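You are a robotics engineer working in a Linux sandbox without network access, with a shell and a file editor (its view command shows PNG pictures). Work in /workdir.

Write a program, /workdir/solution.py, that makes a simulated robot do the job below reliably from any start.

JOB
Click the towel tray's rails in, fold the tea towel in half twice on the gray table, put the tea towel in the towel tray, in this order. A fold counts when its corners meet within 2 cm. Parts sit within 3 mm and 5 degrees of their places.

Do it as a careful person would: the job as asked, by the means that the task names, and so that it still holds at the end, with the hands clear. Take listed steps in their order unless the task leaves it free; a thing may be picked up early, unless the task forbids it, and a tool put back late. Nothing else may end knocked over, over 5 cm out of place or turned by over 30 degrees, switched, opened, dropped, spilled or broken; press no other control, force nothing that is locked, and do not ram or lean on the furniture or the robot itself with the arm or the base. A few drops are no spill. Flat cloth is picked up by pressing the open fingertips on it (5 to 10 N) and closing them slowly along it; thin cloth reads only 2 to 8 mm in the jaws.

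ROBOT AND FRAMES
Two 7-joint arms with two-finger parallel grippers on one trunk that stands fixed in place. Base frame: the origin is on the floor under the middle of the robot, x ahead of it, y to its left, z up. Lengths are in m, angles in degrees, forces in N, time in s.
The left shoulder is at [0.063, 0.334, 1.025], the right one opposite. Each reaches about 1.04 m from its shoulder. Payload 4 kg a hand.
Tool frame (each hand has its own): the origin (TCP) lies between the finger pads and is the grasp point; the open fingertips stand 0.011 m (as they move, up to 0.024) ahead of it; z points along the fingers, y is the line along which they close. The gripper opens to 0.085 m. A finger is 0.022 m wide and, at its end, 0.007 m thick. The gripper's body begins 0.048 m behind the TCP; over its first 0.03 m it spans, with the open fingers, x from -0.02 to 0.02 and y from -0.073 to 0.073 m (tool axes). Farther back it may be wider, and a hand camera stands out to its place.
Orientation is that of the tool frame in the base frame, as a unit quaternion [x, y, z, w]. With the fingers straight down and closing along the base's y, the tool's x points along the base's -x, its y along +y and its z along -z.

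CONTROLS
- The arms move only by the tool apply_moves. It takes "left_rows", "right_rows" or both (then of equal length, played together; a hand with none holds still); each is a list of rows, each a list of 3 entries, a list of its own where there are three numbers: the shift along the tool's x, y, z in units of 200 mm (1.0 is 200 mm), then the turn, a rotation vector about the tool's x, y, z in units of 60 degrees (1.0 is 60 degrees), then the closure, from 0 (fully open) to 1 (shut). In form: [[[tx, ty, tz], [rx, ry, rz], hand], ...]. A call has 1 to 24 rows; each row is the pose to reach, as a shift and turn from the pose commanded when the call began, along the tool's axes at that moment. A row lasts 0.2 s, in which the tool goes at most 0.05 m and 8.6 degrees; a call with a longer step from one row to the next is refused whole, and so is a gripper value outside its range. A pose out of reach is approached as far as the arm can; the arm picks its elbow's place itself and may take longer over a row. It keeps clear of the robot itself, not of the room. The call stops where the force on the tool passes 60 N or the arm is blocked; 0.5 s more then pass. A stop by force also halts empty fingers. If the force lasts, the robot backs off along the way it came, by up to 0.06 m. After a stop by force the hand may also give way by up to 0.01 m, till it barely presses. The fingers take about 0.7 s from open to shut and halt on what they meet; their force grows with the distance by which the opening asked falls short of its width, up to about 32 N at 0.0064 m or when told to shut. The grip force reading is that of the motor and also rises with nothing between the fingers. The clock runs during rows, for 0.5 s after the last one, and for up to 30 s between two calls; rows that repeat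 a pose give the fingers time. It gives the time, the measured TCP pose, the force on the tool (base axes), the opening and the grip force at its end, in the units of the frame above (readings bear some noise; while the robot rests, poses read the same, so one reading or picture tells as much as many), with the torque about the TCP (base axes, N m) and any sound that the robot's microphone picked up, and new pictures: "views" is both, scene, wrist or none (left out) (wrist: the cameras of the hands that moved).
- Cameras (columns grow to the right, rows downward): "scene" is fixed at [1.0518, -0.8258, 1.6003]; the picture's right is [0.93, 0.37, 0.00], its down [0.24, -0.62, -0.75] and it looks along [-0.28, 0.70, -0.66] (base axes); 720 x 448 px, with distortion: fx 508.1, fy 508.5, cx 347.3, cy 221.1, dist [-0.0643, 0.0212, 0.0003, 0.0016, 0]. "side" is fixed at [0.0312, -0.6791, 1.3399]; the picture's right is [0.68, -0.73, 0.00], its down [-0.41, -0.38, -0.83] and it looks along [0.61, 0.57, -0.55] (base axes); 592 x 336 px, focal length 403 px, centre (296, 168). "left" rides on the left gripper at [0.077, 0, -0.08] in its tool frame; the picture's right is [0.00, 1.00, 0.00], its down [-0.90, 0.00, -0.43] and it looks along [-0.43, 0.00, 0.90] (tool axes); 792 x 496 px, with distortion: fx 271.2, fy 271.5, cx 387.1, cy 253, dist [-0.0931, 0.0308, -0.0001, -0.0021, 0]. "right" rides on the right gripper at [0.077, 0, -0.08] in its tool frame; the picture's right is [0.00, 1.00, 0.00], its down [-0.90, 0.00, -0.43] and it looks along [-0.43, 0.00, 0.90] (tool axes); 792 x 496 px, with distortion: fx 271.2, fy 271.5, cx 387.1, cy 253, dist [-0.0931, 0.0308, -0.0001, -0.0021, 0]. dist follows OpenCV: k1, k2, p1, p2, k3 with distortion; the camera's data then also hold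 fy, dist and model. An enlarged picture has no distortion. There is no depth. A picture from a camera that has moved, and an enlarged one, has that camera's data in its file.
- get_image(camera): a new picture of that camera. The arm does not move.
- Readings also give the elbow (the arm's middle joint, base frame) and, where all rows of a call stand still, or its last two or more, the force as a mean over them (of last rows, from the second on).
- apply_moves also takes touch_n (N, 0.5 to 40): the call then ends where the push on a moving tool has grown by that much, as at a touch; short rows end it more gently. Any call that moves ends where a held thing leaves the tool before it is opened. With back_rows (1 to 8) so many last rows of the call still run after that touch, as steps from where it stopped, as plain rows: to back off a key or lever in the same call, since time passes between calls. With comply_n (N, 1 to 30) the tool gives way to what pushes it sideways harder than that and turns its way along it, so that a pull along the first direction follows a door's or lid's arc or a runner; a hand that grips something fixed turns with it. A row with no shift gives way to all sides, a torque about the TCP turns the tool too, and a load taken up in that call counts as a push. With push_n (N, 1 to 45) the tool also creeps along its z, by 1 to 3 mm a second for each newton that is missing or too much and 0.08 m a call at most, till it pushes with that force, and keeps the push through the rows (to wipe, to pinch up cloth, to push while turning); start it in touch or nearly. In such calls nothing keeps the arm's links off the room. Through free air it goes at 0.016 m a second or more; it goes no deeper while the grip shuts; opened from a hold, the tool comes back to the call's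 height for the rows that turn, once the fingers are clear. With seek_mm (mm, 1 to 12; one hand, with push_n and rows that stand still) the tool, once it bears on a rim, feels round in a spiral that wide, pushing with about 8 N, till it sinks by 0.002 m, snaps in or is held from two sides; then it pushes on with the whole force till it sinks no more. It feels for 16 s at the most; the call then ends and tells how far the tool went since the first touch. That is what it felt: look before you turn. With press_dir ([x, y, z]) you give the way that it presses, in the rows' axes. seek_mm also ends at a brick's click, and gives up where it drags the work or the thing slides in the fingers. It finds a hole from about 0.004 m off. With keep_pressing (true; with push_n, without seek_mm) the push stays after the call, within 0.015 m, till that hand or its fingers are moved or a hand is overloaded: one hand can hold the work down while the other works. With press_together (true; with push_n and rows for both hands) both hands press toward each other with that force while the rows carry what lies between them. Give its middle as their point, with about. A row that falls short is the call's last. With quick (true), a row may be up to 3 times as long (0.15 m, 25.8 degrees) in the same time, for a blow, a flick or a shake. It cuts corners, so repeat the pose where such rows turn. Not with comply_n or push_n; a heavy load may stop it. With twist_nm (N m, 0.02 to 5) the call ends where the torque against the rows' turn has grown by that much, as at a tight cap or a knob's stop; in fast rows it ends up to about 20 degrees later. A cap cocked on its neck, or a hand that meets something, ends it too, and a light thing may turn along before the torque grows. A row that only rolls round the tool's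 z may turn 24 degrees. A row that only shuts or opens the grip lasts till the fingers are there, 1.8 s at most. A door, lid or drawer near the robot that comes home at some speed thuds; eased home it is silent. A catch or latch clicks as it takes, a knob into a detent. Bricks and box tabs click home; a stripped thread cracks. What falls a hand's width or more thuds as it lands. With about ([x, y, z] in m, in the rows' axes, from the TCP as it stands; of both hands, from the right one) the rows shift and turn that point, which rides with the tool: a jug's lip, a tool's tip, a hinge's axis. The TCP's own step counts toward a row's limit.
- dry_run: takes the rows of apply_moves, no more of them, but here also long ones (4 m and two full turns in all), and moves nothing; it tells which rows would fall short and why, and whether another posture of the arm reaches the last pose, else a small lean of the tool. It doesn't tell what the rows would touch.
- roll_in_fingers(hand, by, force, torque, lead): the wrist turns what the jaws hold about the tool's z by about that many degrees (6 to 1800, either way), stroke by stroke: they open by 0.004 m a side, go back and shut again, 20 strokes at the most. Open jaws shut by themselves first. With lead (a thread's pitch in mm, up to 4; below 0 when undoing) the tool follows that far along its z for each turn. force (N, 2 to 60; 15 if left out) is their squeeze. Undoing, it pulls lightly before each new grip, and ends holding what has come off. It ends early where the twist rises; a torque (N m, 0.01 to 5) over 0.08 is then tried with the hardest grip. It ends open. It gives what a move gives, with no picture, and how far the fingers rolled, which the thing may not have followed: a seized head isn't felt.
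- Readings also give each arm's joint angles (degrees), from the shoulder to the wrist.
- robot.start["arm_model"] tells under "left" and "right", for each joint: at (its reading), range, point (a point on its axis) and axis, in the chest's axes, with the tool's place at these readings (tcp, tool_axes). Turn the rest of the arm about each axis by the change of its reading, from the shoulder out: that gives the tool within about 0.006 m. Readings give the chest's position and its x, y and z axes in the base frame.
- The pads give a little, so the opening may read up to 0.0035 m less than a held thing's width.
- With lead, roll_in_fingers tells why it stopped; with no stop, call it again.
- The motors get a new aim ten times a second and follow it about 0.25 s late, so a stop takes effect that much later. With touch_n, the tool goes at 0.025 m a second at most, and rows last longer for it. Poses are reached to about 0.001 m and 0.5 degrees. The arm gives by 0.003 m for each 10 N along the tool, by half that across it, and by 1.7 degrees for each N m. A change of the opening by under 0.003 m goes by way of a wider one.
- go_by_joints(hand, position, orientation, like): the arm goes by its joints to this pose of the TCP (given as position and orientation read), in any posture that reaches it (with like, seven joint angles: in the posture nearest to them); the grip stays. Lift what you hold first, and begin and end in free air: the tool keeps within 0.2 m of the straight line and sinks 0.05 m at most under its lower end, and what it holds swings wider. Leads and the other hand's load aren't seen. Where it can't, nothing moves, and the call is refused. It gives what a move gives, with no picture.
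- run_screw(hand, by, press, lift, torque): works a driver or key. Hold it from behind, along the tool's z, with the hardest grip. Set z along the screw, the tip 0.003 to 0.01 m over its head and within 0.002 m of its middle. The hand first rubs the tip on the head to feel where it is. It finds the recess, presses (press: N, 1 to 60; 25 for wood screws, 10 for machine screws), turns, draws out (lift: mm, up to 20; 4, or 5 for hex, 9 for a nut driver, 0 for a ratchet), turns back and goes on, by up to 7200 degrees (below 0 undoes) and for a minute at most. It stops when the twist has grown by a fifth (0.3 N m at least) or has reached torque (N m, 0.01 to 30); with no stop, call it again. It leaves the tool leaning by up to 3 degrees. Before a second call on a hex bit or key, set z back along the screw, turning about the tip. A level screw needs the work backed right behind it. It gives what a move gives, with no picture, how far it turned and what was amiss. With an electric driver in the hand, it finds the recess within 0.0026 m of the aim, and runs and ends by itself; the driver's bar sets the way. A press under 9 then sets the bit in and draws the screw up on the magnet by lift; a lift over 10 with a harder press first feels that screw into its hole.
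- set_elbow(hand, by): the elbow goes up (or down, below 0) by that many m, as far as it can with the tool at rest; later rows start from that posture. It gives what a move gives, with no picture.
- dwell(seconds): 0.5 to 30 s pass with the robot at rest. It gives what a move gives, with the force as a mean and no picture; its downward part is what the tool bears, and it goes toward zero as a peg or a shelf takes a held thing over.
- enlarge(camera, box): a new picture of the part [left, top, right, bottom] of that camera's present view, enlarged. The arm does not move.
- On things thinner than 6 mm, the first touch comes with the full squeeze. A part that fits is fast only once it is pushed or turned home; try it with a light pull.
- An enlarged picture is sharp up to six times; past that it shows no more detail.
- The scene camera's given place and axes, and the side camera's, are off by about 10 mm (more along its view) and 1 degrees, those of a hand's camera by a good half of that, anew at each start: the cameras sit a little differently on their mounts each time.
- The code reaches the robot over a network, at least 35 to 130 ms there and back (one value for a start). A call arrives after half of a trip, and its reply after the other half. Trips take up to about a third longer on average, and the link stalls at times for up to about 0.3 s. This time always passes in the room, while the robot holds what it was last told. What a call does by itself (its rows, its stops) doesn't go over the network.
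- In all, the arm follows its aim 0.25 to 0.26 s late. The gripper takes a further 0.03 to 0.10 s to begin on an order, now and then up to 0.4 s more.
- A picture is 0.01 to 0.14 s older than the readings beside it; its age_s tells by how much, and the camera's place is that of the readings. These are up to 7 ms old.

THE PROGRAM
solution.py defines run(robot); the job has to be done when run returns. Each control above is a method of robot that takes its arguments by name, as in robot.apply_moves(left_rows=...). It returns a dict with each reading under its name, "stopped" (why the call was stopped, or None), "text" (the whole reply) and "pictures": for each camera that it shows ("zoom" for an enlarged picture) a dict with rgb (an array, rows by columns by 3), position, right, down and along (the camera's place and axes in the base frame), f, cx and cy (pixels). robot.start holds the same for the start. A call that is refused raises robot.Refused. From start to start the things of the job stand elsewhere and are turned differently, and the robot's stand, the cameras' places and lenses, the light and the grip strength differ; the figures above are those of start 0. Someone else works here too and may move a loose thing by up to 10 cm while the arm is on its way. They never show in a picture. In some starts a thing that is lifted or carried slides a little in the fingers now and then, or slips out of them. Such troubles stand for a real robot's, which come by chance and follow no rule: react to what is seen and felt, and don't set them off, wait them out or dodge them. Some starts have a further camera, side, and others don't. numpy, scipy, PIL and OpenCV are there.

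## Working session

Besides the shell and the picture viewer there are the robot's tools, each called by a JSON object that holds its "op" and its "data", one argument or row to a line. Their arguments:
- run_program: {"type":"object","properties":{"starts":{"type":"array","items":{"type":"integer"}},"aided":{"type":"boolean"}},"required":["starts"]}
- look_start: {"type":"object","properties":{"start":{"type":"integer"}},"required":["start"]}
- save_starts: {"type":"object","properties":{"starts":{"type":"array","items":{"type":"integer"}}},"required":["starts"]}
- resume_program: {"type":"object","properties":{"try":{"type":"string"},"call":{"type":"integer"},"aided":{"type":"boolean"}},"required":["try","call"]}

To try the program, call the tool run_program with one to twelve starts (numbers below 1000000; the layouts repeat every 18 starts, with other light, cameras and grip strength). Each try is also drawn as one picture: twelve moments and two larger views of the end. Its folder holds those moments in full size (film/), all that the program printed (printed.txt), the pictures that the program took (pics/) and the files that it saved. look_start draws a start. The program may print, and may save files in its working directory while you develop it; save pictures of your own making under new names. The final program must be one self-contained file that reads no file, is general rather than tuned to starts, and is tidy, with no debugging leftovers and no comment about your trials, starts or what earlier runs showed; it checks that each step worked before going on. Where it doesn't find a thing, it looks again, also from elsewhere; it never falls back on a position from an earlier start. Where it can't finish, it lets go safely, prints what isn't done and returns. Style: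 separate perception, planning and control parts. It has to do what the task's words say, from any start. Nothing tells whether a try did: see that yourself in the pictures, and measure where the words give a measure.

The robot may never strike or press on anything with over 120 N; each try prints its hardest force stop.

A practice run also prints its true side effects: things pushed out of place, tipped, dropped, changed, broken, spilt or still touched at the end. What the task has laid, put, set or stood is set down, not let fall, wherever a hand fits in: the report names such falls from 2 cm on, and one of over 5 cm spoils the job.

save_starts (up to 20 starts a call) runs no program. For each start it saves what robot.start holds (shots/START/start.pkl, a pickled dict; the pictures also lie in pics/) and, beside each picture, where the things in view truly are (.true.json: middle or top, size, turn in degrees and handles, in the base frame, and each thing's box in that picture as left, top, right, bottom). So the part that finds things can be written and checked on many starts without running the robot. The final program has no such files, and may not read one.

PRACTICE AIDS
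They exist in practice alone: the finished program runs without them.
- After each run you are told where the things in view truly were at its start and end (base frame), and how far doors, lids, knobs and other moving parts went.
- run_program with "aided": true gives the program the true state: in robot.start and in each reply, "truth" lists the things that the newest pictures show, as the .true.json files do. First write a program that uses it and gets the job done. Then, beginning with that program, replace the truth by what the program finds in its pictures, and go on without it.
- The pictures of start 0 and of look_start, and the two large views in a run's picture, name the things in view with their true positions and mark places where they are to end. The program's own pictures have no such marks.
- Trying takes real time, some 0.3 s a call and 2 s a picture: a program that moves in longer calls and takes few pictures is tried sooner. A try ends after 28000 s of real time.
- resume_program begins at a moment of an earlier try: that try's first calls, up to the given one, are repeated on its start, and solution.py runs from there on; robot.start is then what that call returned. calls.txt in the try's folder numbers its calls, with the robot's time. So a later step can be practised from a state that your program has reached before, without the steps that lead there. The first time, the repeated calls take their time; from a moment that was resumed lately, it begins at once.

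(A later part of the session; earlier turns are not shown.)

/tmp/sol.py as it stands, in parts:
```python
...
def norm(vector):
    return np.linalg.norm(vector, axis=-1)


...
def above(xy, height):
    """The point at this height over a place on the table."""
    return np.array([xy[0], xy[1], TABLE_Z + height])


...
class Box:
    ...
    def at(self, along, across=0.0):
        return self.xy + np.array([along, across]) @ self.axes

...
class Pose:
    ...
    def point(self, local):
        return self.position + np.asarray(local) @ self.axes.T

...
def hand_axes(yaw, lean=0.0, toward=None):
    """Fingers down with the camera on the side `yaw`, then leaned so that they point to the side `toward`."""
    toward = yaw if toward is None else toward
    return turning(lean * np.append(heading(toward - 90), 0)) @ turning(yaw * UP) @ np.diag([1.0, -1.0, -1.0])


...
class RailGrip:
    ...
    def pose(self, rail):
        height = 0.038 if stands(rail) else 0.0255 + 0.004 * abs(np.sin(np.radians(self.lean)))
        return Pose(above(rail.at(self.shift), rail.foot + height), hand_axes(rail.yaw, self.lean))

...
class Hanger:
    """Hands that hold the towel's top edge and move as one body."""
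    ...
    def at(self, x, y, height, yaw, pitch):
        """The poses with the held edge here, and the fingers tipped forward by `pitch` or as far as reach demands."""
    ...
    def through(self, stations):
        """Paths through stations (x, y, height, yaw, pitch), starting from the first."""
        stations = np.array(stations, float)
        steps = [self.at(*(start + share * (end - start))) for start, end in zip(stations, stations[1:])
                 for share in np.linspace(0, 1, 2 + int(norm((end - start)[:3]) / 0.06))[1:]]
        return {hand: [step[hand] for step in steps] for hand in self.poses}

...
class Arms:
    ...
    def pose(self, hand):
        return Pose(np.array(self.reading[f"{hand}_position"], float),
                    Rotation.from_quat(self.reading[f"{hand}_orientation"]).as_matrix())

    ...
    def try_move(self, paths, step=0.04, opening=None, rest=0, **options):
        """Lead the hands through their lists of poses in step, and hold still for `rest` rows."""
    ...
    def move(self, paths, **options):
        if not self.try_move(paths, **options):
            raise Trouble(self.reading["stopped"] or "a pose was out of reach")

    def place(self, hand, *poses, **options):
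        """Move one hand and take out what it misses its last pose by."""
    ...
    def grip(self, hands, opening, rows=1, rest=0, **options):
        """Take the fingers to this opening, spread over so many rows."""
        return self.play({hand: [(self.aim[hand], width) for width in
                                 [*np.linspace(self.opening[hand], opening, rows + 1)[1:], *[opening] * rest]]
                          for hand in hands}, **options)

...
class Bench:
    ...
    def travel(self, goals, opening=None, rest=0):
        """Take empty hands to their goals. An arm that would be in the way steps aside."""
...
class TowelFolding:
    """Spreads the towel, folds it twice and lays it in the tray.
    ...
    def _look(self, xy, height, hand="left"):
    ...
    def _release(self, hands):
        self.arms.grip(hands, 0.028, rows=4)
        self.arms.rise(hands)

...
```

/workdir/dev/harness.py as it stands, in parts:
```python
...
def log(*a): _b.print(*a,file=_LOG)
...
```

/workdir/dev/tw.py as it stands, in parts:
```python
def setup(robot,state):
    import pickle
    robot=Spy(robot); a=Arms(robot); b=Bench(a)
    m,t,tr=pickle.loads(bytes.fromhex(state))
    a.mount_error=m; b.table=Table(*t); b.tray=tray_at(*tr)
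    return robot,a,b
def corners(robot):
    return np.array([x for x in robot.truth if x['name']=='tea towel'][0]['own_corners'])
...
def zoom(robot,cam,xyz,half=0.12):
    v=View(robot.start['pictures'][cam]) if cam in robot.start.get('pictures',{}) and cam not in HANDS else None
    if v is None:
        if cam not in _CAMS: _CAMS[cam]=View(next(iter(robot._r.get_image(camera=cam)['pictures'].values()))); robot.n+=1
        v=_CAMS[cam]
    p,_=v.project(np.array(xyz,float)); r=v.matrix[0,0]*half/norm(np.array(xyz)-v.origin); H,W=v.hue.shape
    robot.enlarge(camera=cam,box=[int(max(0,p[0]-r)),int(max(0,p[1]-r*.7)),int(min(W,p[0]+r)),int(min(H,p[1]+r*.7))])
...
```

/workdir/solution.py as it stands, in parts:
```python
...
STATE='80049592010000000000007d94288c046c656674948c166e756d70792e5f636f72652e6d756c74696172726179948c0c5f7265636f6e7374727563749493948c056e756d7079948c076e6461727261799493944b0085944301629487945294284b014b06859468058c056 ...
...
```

View /workdir/v/m.png

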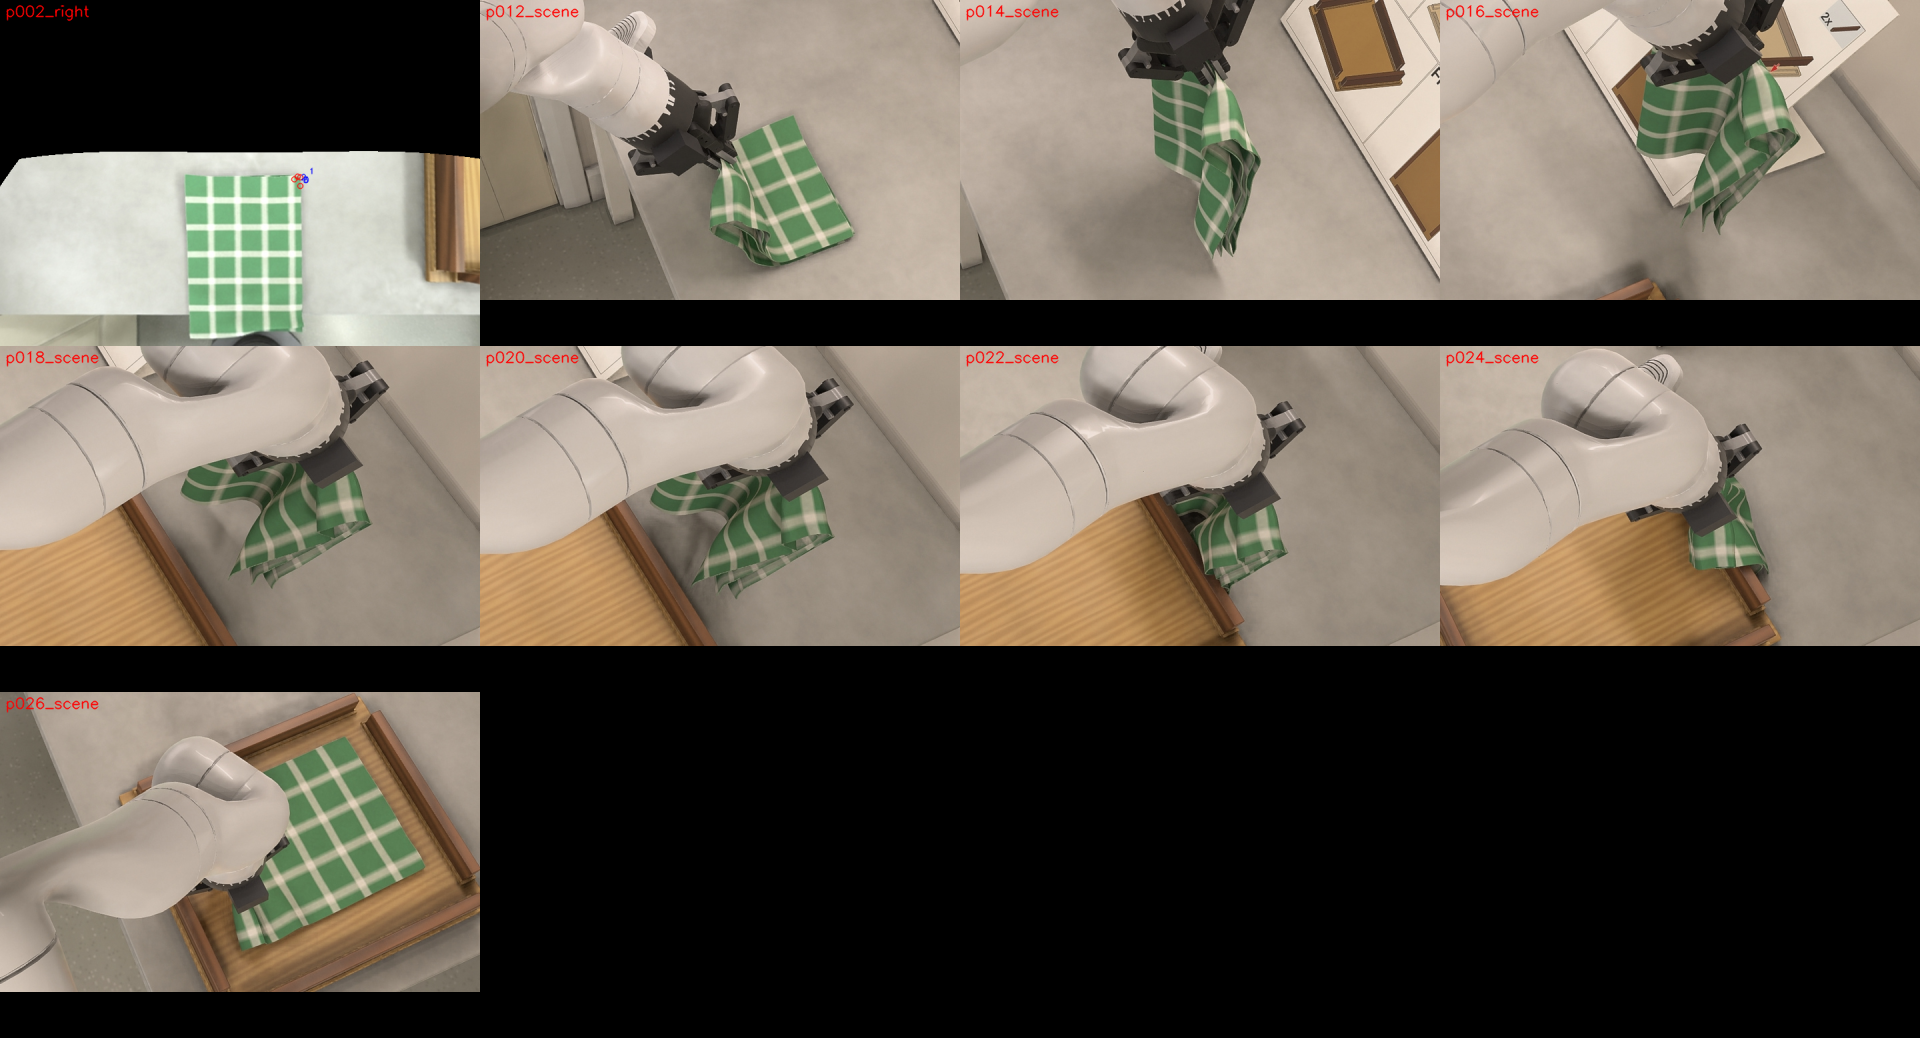

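```bash
cd /workdir && ./mkt 010_start6 <<'E'
def run(robot):
    robot,arms,bench=setup(robot,STATE); self=TowelFolding(bench)
    for off in (-0.035,-0.015,0.015):
        sheet = self._look(np.array([0.60, 0.05]), 0.30, "right")
        x, y = bench.table.front - 0.018, sheet.corners[:2, 1].mean() + off
        axes = hand_axes(90)
        hanger = Hanger({"right": Pose(above((x, y), 0.013), axes)}, above((x, y), 0), 90)
        bench.travel(hanger.at(x + 0.04, y, 0.12, 90, 15), opening=0.05)
        arms.move(hanger.through([(x + 0.04, y, 0.12, 90, 15), (x - 0.028, y, 0.05, 90, 55), (x - 0.023, y, 0.006, 90, 62)]))
        arms.place("right", hanger.at(x - 0.023, y, 0.006, 90, 62)["right"])
        arms.try_move({"right": [hanger.at(x, y, 0.006, 90, 62)["right"]]}, step=0.01, touch_n=5)
        arms.grip(["right"], 0.0, rows=6)
        arms.move(hanger.through([(x, y, 0.006, 90, 62), (x + 0.1, y, 0.13, 90, 75), (x + 0.24, y, 0.28, 90, 85)]),step=0.022)
        last=85
        for p in (85,50,20,-10):
            arms.move(hanger.through([(x + 0.24, y, 0.28, 90, last),(x + 0.24-0.2*(p<0), y, 0.28, 90, p)]),rest=4); last=p
            zoom(robot,'scene',above((x+0.24-0.2*(p<0),y),0.15),0.22)
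            log('shape',off,p,np.round((corners(robot)-arms.pose('right').point([0,0,0.013]))*1000).astype(int).tolist())
        arms.move(hanger.through([(x + 0.04, y, 0.28, 90, -10),(x+0.3,y,0.26,90,40),(x+0.2,y,0.19,90,50),(x,y,0.006,90,62)]),step=0.018)
        arms.grip(['right'],0.05,rows=3)
        arms.move(hanger.through([(x, y, 0.006, 90, 62),(x - 0.028, y, 0.006, 90, 62),(x - 0.028, y, 0.05, 90, 55),(x + 0.04, y, 0.12, 90, 15)]))
    sheet = self._look(np.array([0.60, 0.05]), 0.30, "right")
E
```

```text
(no output)
```

{"op": "resume_program", "data": {
  "try": "032_start6",
  "call": 350,
  "aided": true
}}

```text
start 6: the program ran to its end; ended at 900 s after 69 calls; force stops 0; side effects: none; picture: runs/034_start6/film.png
truly, at the start (base frame, m): long rail middle [0.741, 0.465, 0.757], turned -94.0 degrees; long rail middle [0.693, 0.347, 0.757], turned -94.0 degrees; short rail middle [0.657, 0.509, 0.757], turned -177.0 degrees; short rail middle [0.714, -0.13, 0.757], turned 175.0 degrees; tea towel middle [0.745, 0.076, 0.759], its own corners [[0.638, 0.166, 0.741], [0.664, 0.018, 0.741], [0.866, -0.026, 0.741], [0.804, 0.213, 0.741]], 24% lying open; gray table top [0.845, 0.025, 0.74], turned -90.0 degrees; towel tray top [0.71, -0.35, 0.749], turned -90.0 degrees; door lever middle [0.339, 0.622, 1.021], turned to -0.0 degrees (shut 0.0, open 40.0)
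truly, at the end (base frame, m): long rail middle [0.707, -0.226, 0.766], turned 91.0 degrees; long rail middle [0.71, -0.476, 0.766], turned 91.0 degrees; short rail middle [0.858, -0.349, 0.766], turned -89.0 degrees; short rail middle [0.558, -0.354, 0.766], turned 91.0 degrees; tea towel middle [0.591, 0.047, 0.746], its own corners [[0.702, -0.034, 0.741], [0.692, -0.017, 0.75], [0.715, -0.024, 0.744], [0.71, -0.021, 0.742]], 25% lying open; gray table top [0.845, 0.025, 0.74], turned -90.0 degrees; towel tray top [0.708, -0.351, 0.749], turned -89.0 degrees; door lever middle [0.339, 0.622, 1.021], turned to -0.0 degrees (shut 0.0, open 40.0)
truly, parts that move: door lever turns from 0 (shut) to 40 (open) degrees: -0 at the start, -0 to -0 on the way, -0 at the end
```

```bash
cd /workdir && R=$(ls runs | tail -1) && ./show $R 5 400 && ./lg $R "right towel\|shape" 170 | head -50
```

```text
2 get_image right towel [[0.691,-0.03,0.741],[0.703,-0.029,0.744],[0.705,-0.026,0.743],[0.701,-0.021,0.742]] open 0.26 top 0.761 
shape -0.035 85 [[5,-46,-212],[39,-55,-190],[33,-54,-204],[9,-48,-208]]
shape -0.035 50 [[-21,-55,-215],[12,-59,-206],[12,-60,-216],[-12,-47,-216]]
shape -0.035 20 [[-23,-65,-216],[11,-55,-216],[10,-58,-222],[-9,-50,-223]]
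shape -0.035 -10 [[-21,-74,-212],[-4,-60,-219],[-3,-59,-224],[-10,-54,-224]]
25 get_image right towel [[0.683,-0.05,0.741],[0.697,-0.04,0.744],[0.704,-0.039,0.743],[0.703,-0.027,0.741]] open 0.26 top 0.767 
shape -0.015 85 [[-18,-59,-211],[24,-70,-192],[23,-73,-204],[-3,-59,-209]]
shape -0.015 50 [[-16,-70,-216],[19,-77,-205],[23,-75,-216],[-7,-59,-220]]
shape -0.015 20 [[-19,-79,-216],[14,-79,-212],[15,-75,-222],[-9,-65,-223]]
shape -0.015 -10 [[-15,-84,-214],[11,-74,-216],[3,-72,-224],[-12,-64,-226]]
47 get_image right towel [[0.687,-0.046,0.741],[0.696,-0.041,0.742],[0.706,-0.04,0.742],[0.706,-0.023,0.741]] open 0.26 top 0.761 
shape 0.015 85 [[20,-48,-224],[61,-56,-199],[56,-48,-215],[34,-52,-219]]
shape 0.015 50 [[18,-50,-233],[56,-62,-214],[49,-51,-229],[31,-54,-230]]
shape 0.015 20 [[18,-58,-235],[47,-63,-223],[43,-58,-237],[26,-64,-234]]
shape 0.015 -10 [[9,-65,-234],[40,-47,-231],[33,-44,-240],[13,-62,-237]]
69 get_image right towel [[0.702,-0.034,0.741],[0.692,-0.017,0.75],[0.715,-0.024,0.744],[0.71,-0.021,0.742]] open 0.25 top 0.776 
```

View /workdir/v/m.png

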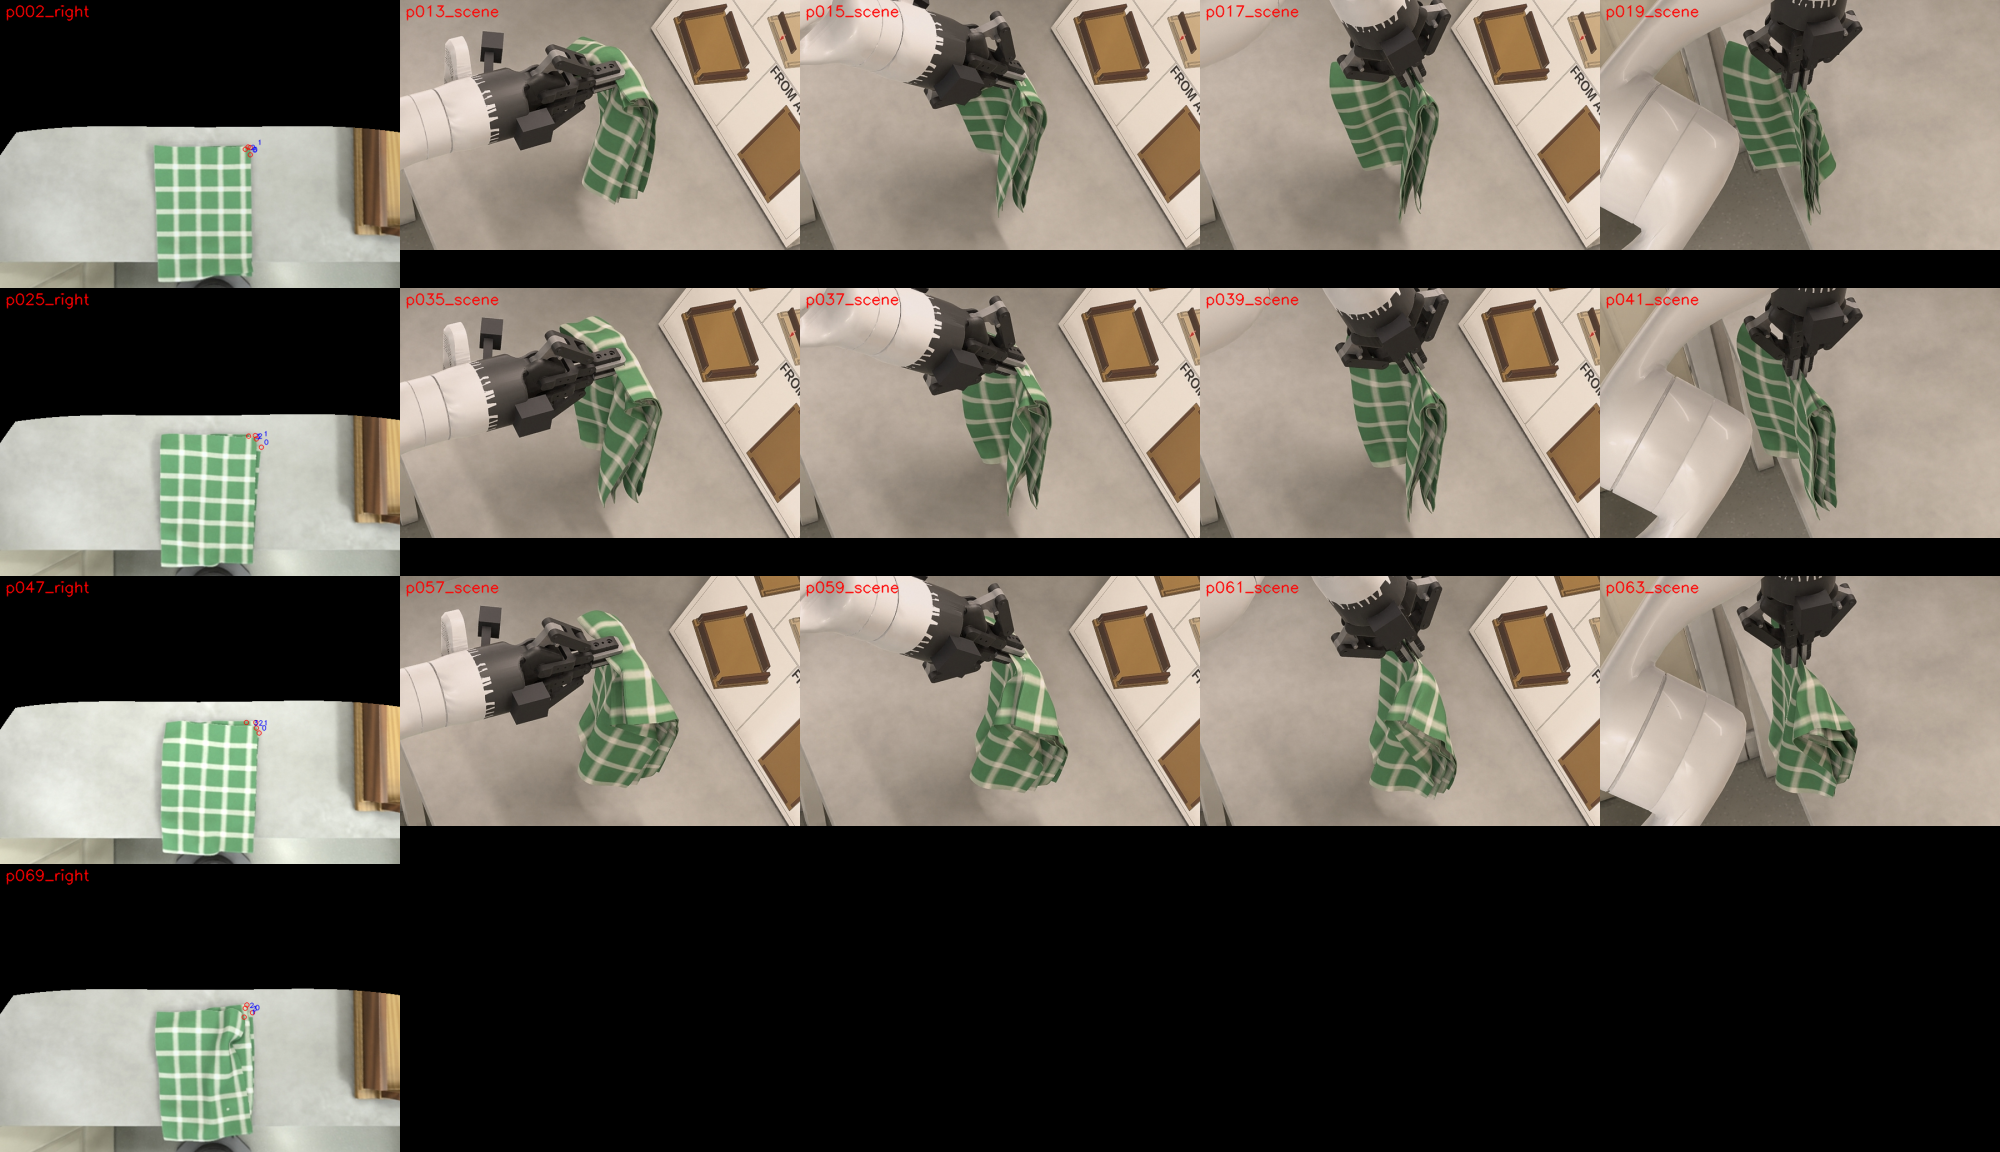

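```bash
cd /workdir && cat > dev/t_tray.py <<'E'
def spread_mm(robot):
    c=corners(robot); return int(1000*max(norm(p-q) for p in c for q in c)),np.round((c-c[1])[:,:2]*1000).astype(int).tolist(),c[1].tolist()
def trial(robot,off,paths):
    robot,arms,bench=setup(robot,STATE); self=TowelFolding(bench)
    sheet = self._look(np.array([0.60, 0.05]), 0.30, "right")
    x, y = bench.table.front - 0.018, sheet.corners[:2, 1].mean() + off
    axes = hand_axes(90)
    hanger = Hanger({"right": Pose(above((x, y), 0.013), axes)}, above((x, y), 0), 90)
    bench.travel(hanger.at(x + 0.04, y, 0.12, 90, 15), opening=0.05)
    arms.move(hanger.through([(x + 0.04, y, 0.12, 90, 15), (x - 0.028, y, 0.05, 90, 55), (x - 0.023, y, 0.006, 90, 62)]))
    arms.place("right", hanger.at(x - 0.023, y, 0.006, 90, 62)["right"])
    arms.try_move({"right": [hanger.at(x, y, 0.006, 90, 62)["right"]]}, step=0.01, touch_n=5)
    arms.grip(["right"], 0.0, rows=6)
    tray = bench.tray; yaw = 90 + tray.yaw
    st=lambda d,h,p:(*tray.at(d,off),h,yaw,p)
    S=[(x, y, 0.006, 90, 62), (x + 0.1, y, 0.13, 90, 30), (x + 0.24, y, 0.27, 90, 15),(*tray.at(0.1, 0.2), 0.31, yaw, 20)]
    for name,step,P in paths:
        arms.move(hanger.through(S+[st(P[0][0],0.31,20),st(*P[0])]),step=0.025,rest=2)
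        arms.move(hanger.through([st(*q) for q in P]),step=step)
        zoom(robot,'scene',above(tray.xy,0.02),0.18)
        log('shape',off,name,*spread_mm(robot))
        S=[st(*P[-1]),st(0,0.14,15),st(0.1,0.31,20)]
    self._release(['right'])
A=[(0.2,0.25,25),(0.09,0.18,25),(-0.092,0.032,10)]
B=[(0.19,0.245,25),(0.13,0.238,22),(0.06,0.19,20),(-0.03,0.09,15),(-0.092,0.032,10)]
C=[(0.19,0.245,25),(0.13,0.238,22),(0.06,0.16,20),(0.0,0.075,25),(-0.092,0.032,15)]
E
(cat dev/t_tray.py; echo "def run(robot): trial(robot,-0.022,[('A',.015,A),('B',.015,B),('C',.015,C),('Af',.03,A),('Bf',.03,B),('Cf',.03,C)])") | ./mkt 010_start6
```

```text
(no output)
```

{"op": "resume_program", "data": {
  "try": "032_start6",
  "call": 350,
  "aided": true
}}

```text
start 6: the program ran to its end; ended at 816 s after 34 calls; force stops 0; side effects: none; picture: runs/035_start6/film.png
truly, at the start (base frame, m): long rail middle [0.741, 0.465, 0.757], turned -94.0 degrees; long rail middle [0.693, 0.347, 0.757], turned -94.0 degrees; short rail middle [0.657, 0.509, 0.757], turned -177.0 degrees; short rail middle [0.714, -0.13, 0.757], turned 175.0 degrees; tea towel middle [0.745, 0.076, 0.759], its own corners [[0.638, 0.166, 0.741], [0.664, 0.018, 0.741], [0.866, -0.026, 0.741], [0.804, 0.213, 0.741]], 24% lying open; gray table top [0.845, 0.025, 0.74], turned -90.0 degrees; towel tray top [0.71, -0.35, 0.749], turned -90.0 degrees; door lever middle [0.339, 0.622, 1.021], turned to -0.0 degrees (shut 0.0, open 40.0)
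truly, at the end (base frame, m): long rail middle [0.707, -0.226, 0.766], turned 91.0 degrees; long rail middle [0.71, -0.476, 0.766], turned 91.0 degrees; short rail middle [0.858, -0.349, 0.766], turned -89.0 degrees; short rail middle [0.558, -0.354, 0.766], turned 91.0 degrees; tea towel middle [0.712, -0.359, 0.753], its own corners [[0.816, -0.444, 0.75], [0.825, -0.444, 0.754], [0.824, -0.444, 0.752], [0.823, -0.437, 0.751]], 25% lying open; gray table top [0.845, 0.025, 0.74], turned -90.0 degrees; towel tray top [0.708, -0.351, 0.749], turned -89.0 degrees; towel tray middle [0.708, -0.351, 0.747], turned -89.0 degrees; door lever middle [0.339, 0.622, 1.021], turned to -0.0 degrees (shut 0.0, open 40.0)
truly, parts that move: door lever turns from 0 (shut) to 40 (open) degrees: -0 at the start, -0 to -0 on the way, -0 at the end
```

```bash
cd /workdir && R=$(ls runs | tail -1) && ./show $R 4 400 && ./lg $R "right towel\|shape" 170 | head -50
```

```text
2 get_image right towel [[0.691,-0.03,0.741],[0.703,-0.029,0.744],[0.705,-0.026,0.743],[0.701,-0.021,0.742]] open 0.26 top 0.761 
shape -0.022 A 10 [[-9,-3],[0,0],[-1,-2],[-6,2]] [0.823,-0.444,0.754]
shape -0.022 B 8 [[-8,2],[0,0],[-1,-1],[-4,6]] [0.823,-0.447,0.753]
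shape -0.022 C 9 [[-8,1],[0,0],[-1,-1],[-2,8]] [0.825,-0.444,0.753]
shape -0.022 Af 9 [[-8,3],[0,0],[-1,-1],[-3,8]] [0.823,-0.448,0.753]
shape -0.022 Bf 10 [[-7,3],[0,0],[0,-1],[1,9]] [0.822,-0.446,0.753]
shape -0.022 Cf 9 [[-8,0],[0,0],[0,0],[-1,7]] [0.824,-0.444,0.754]
```

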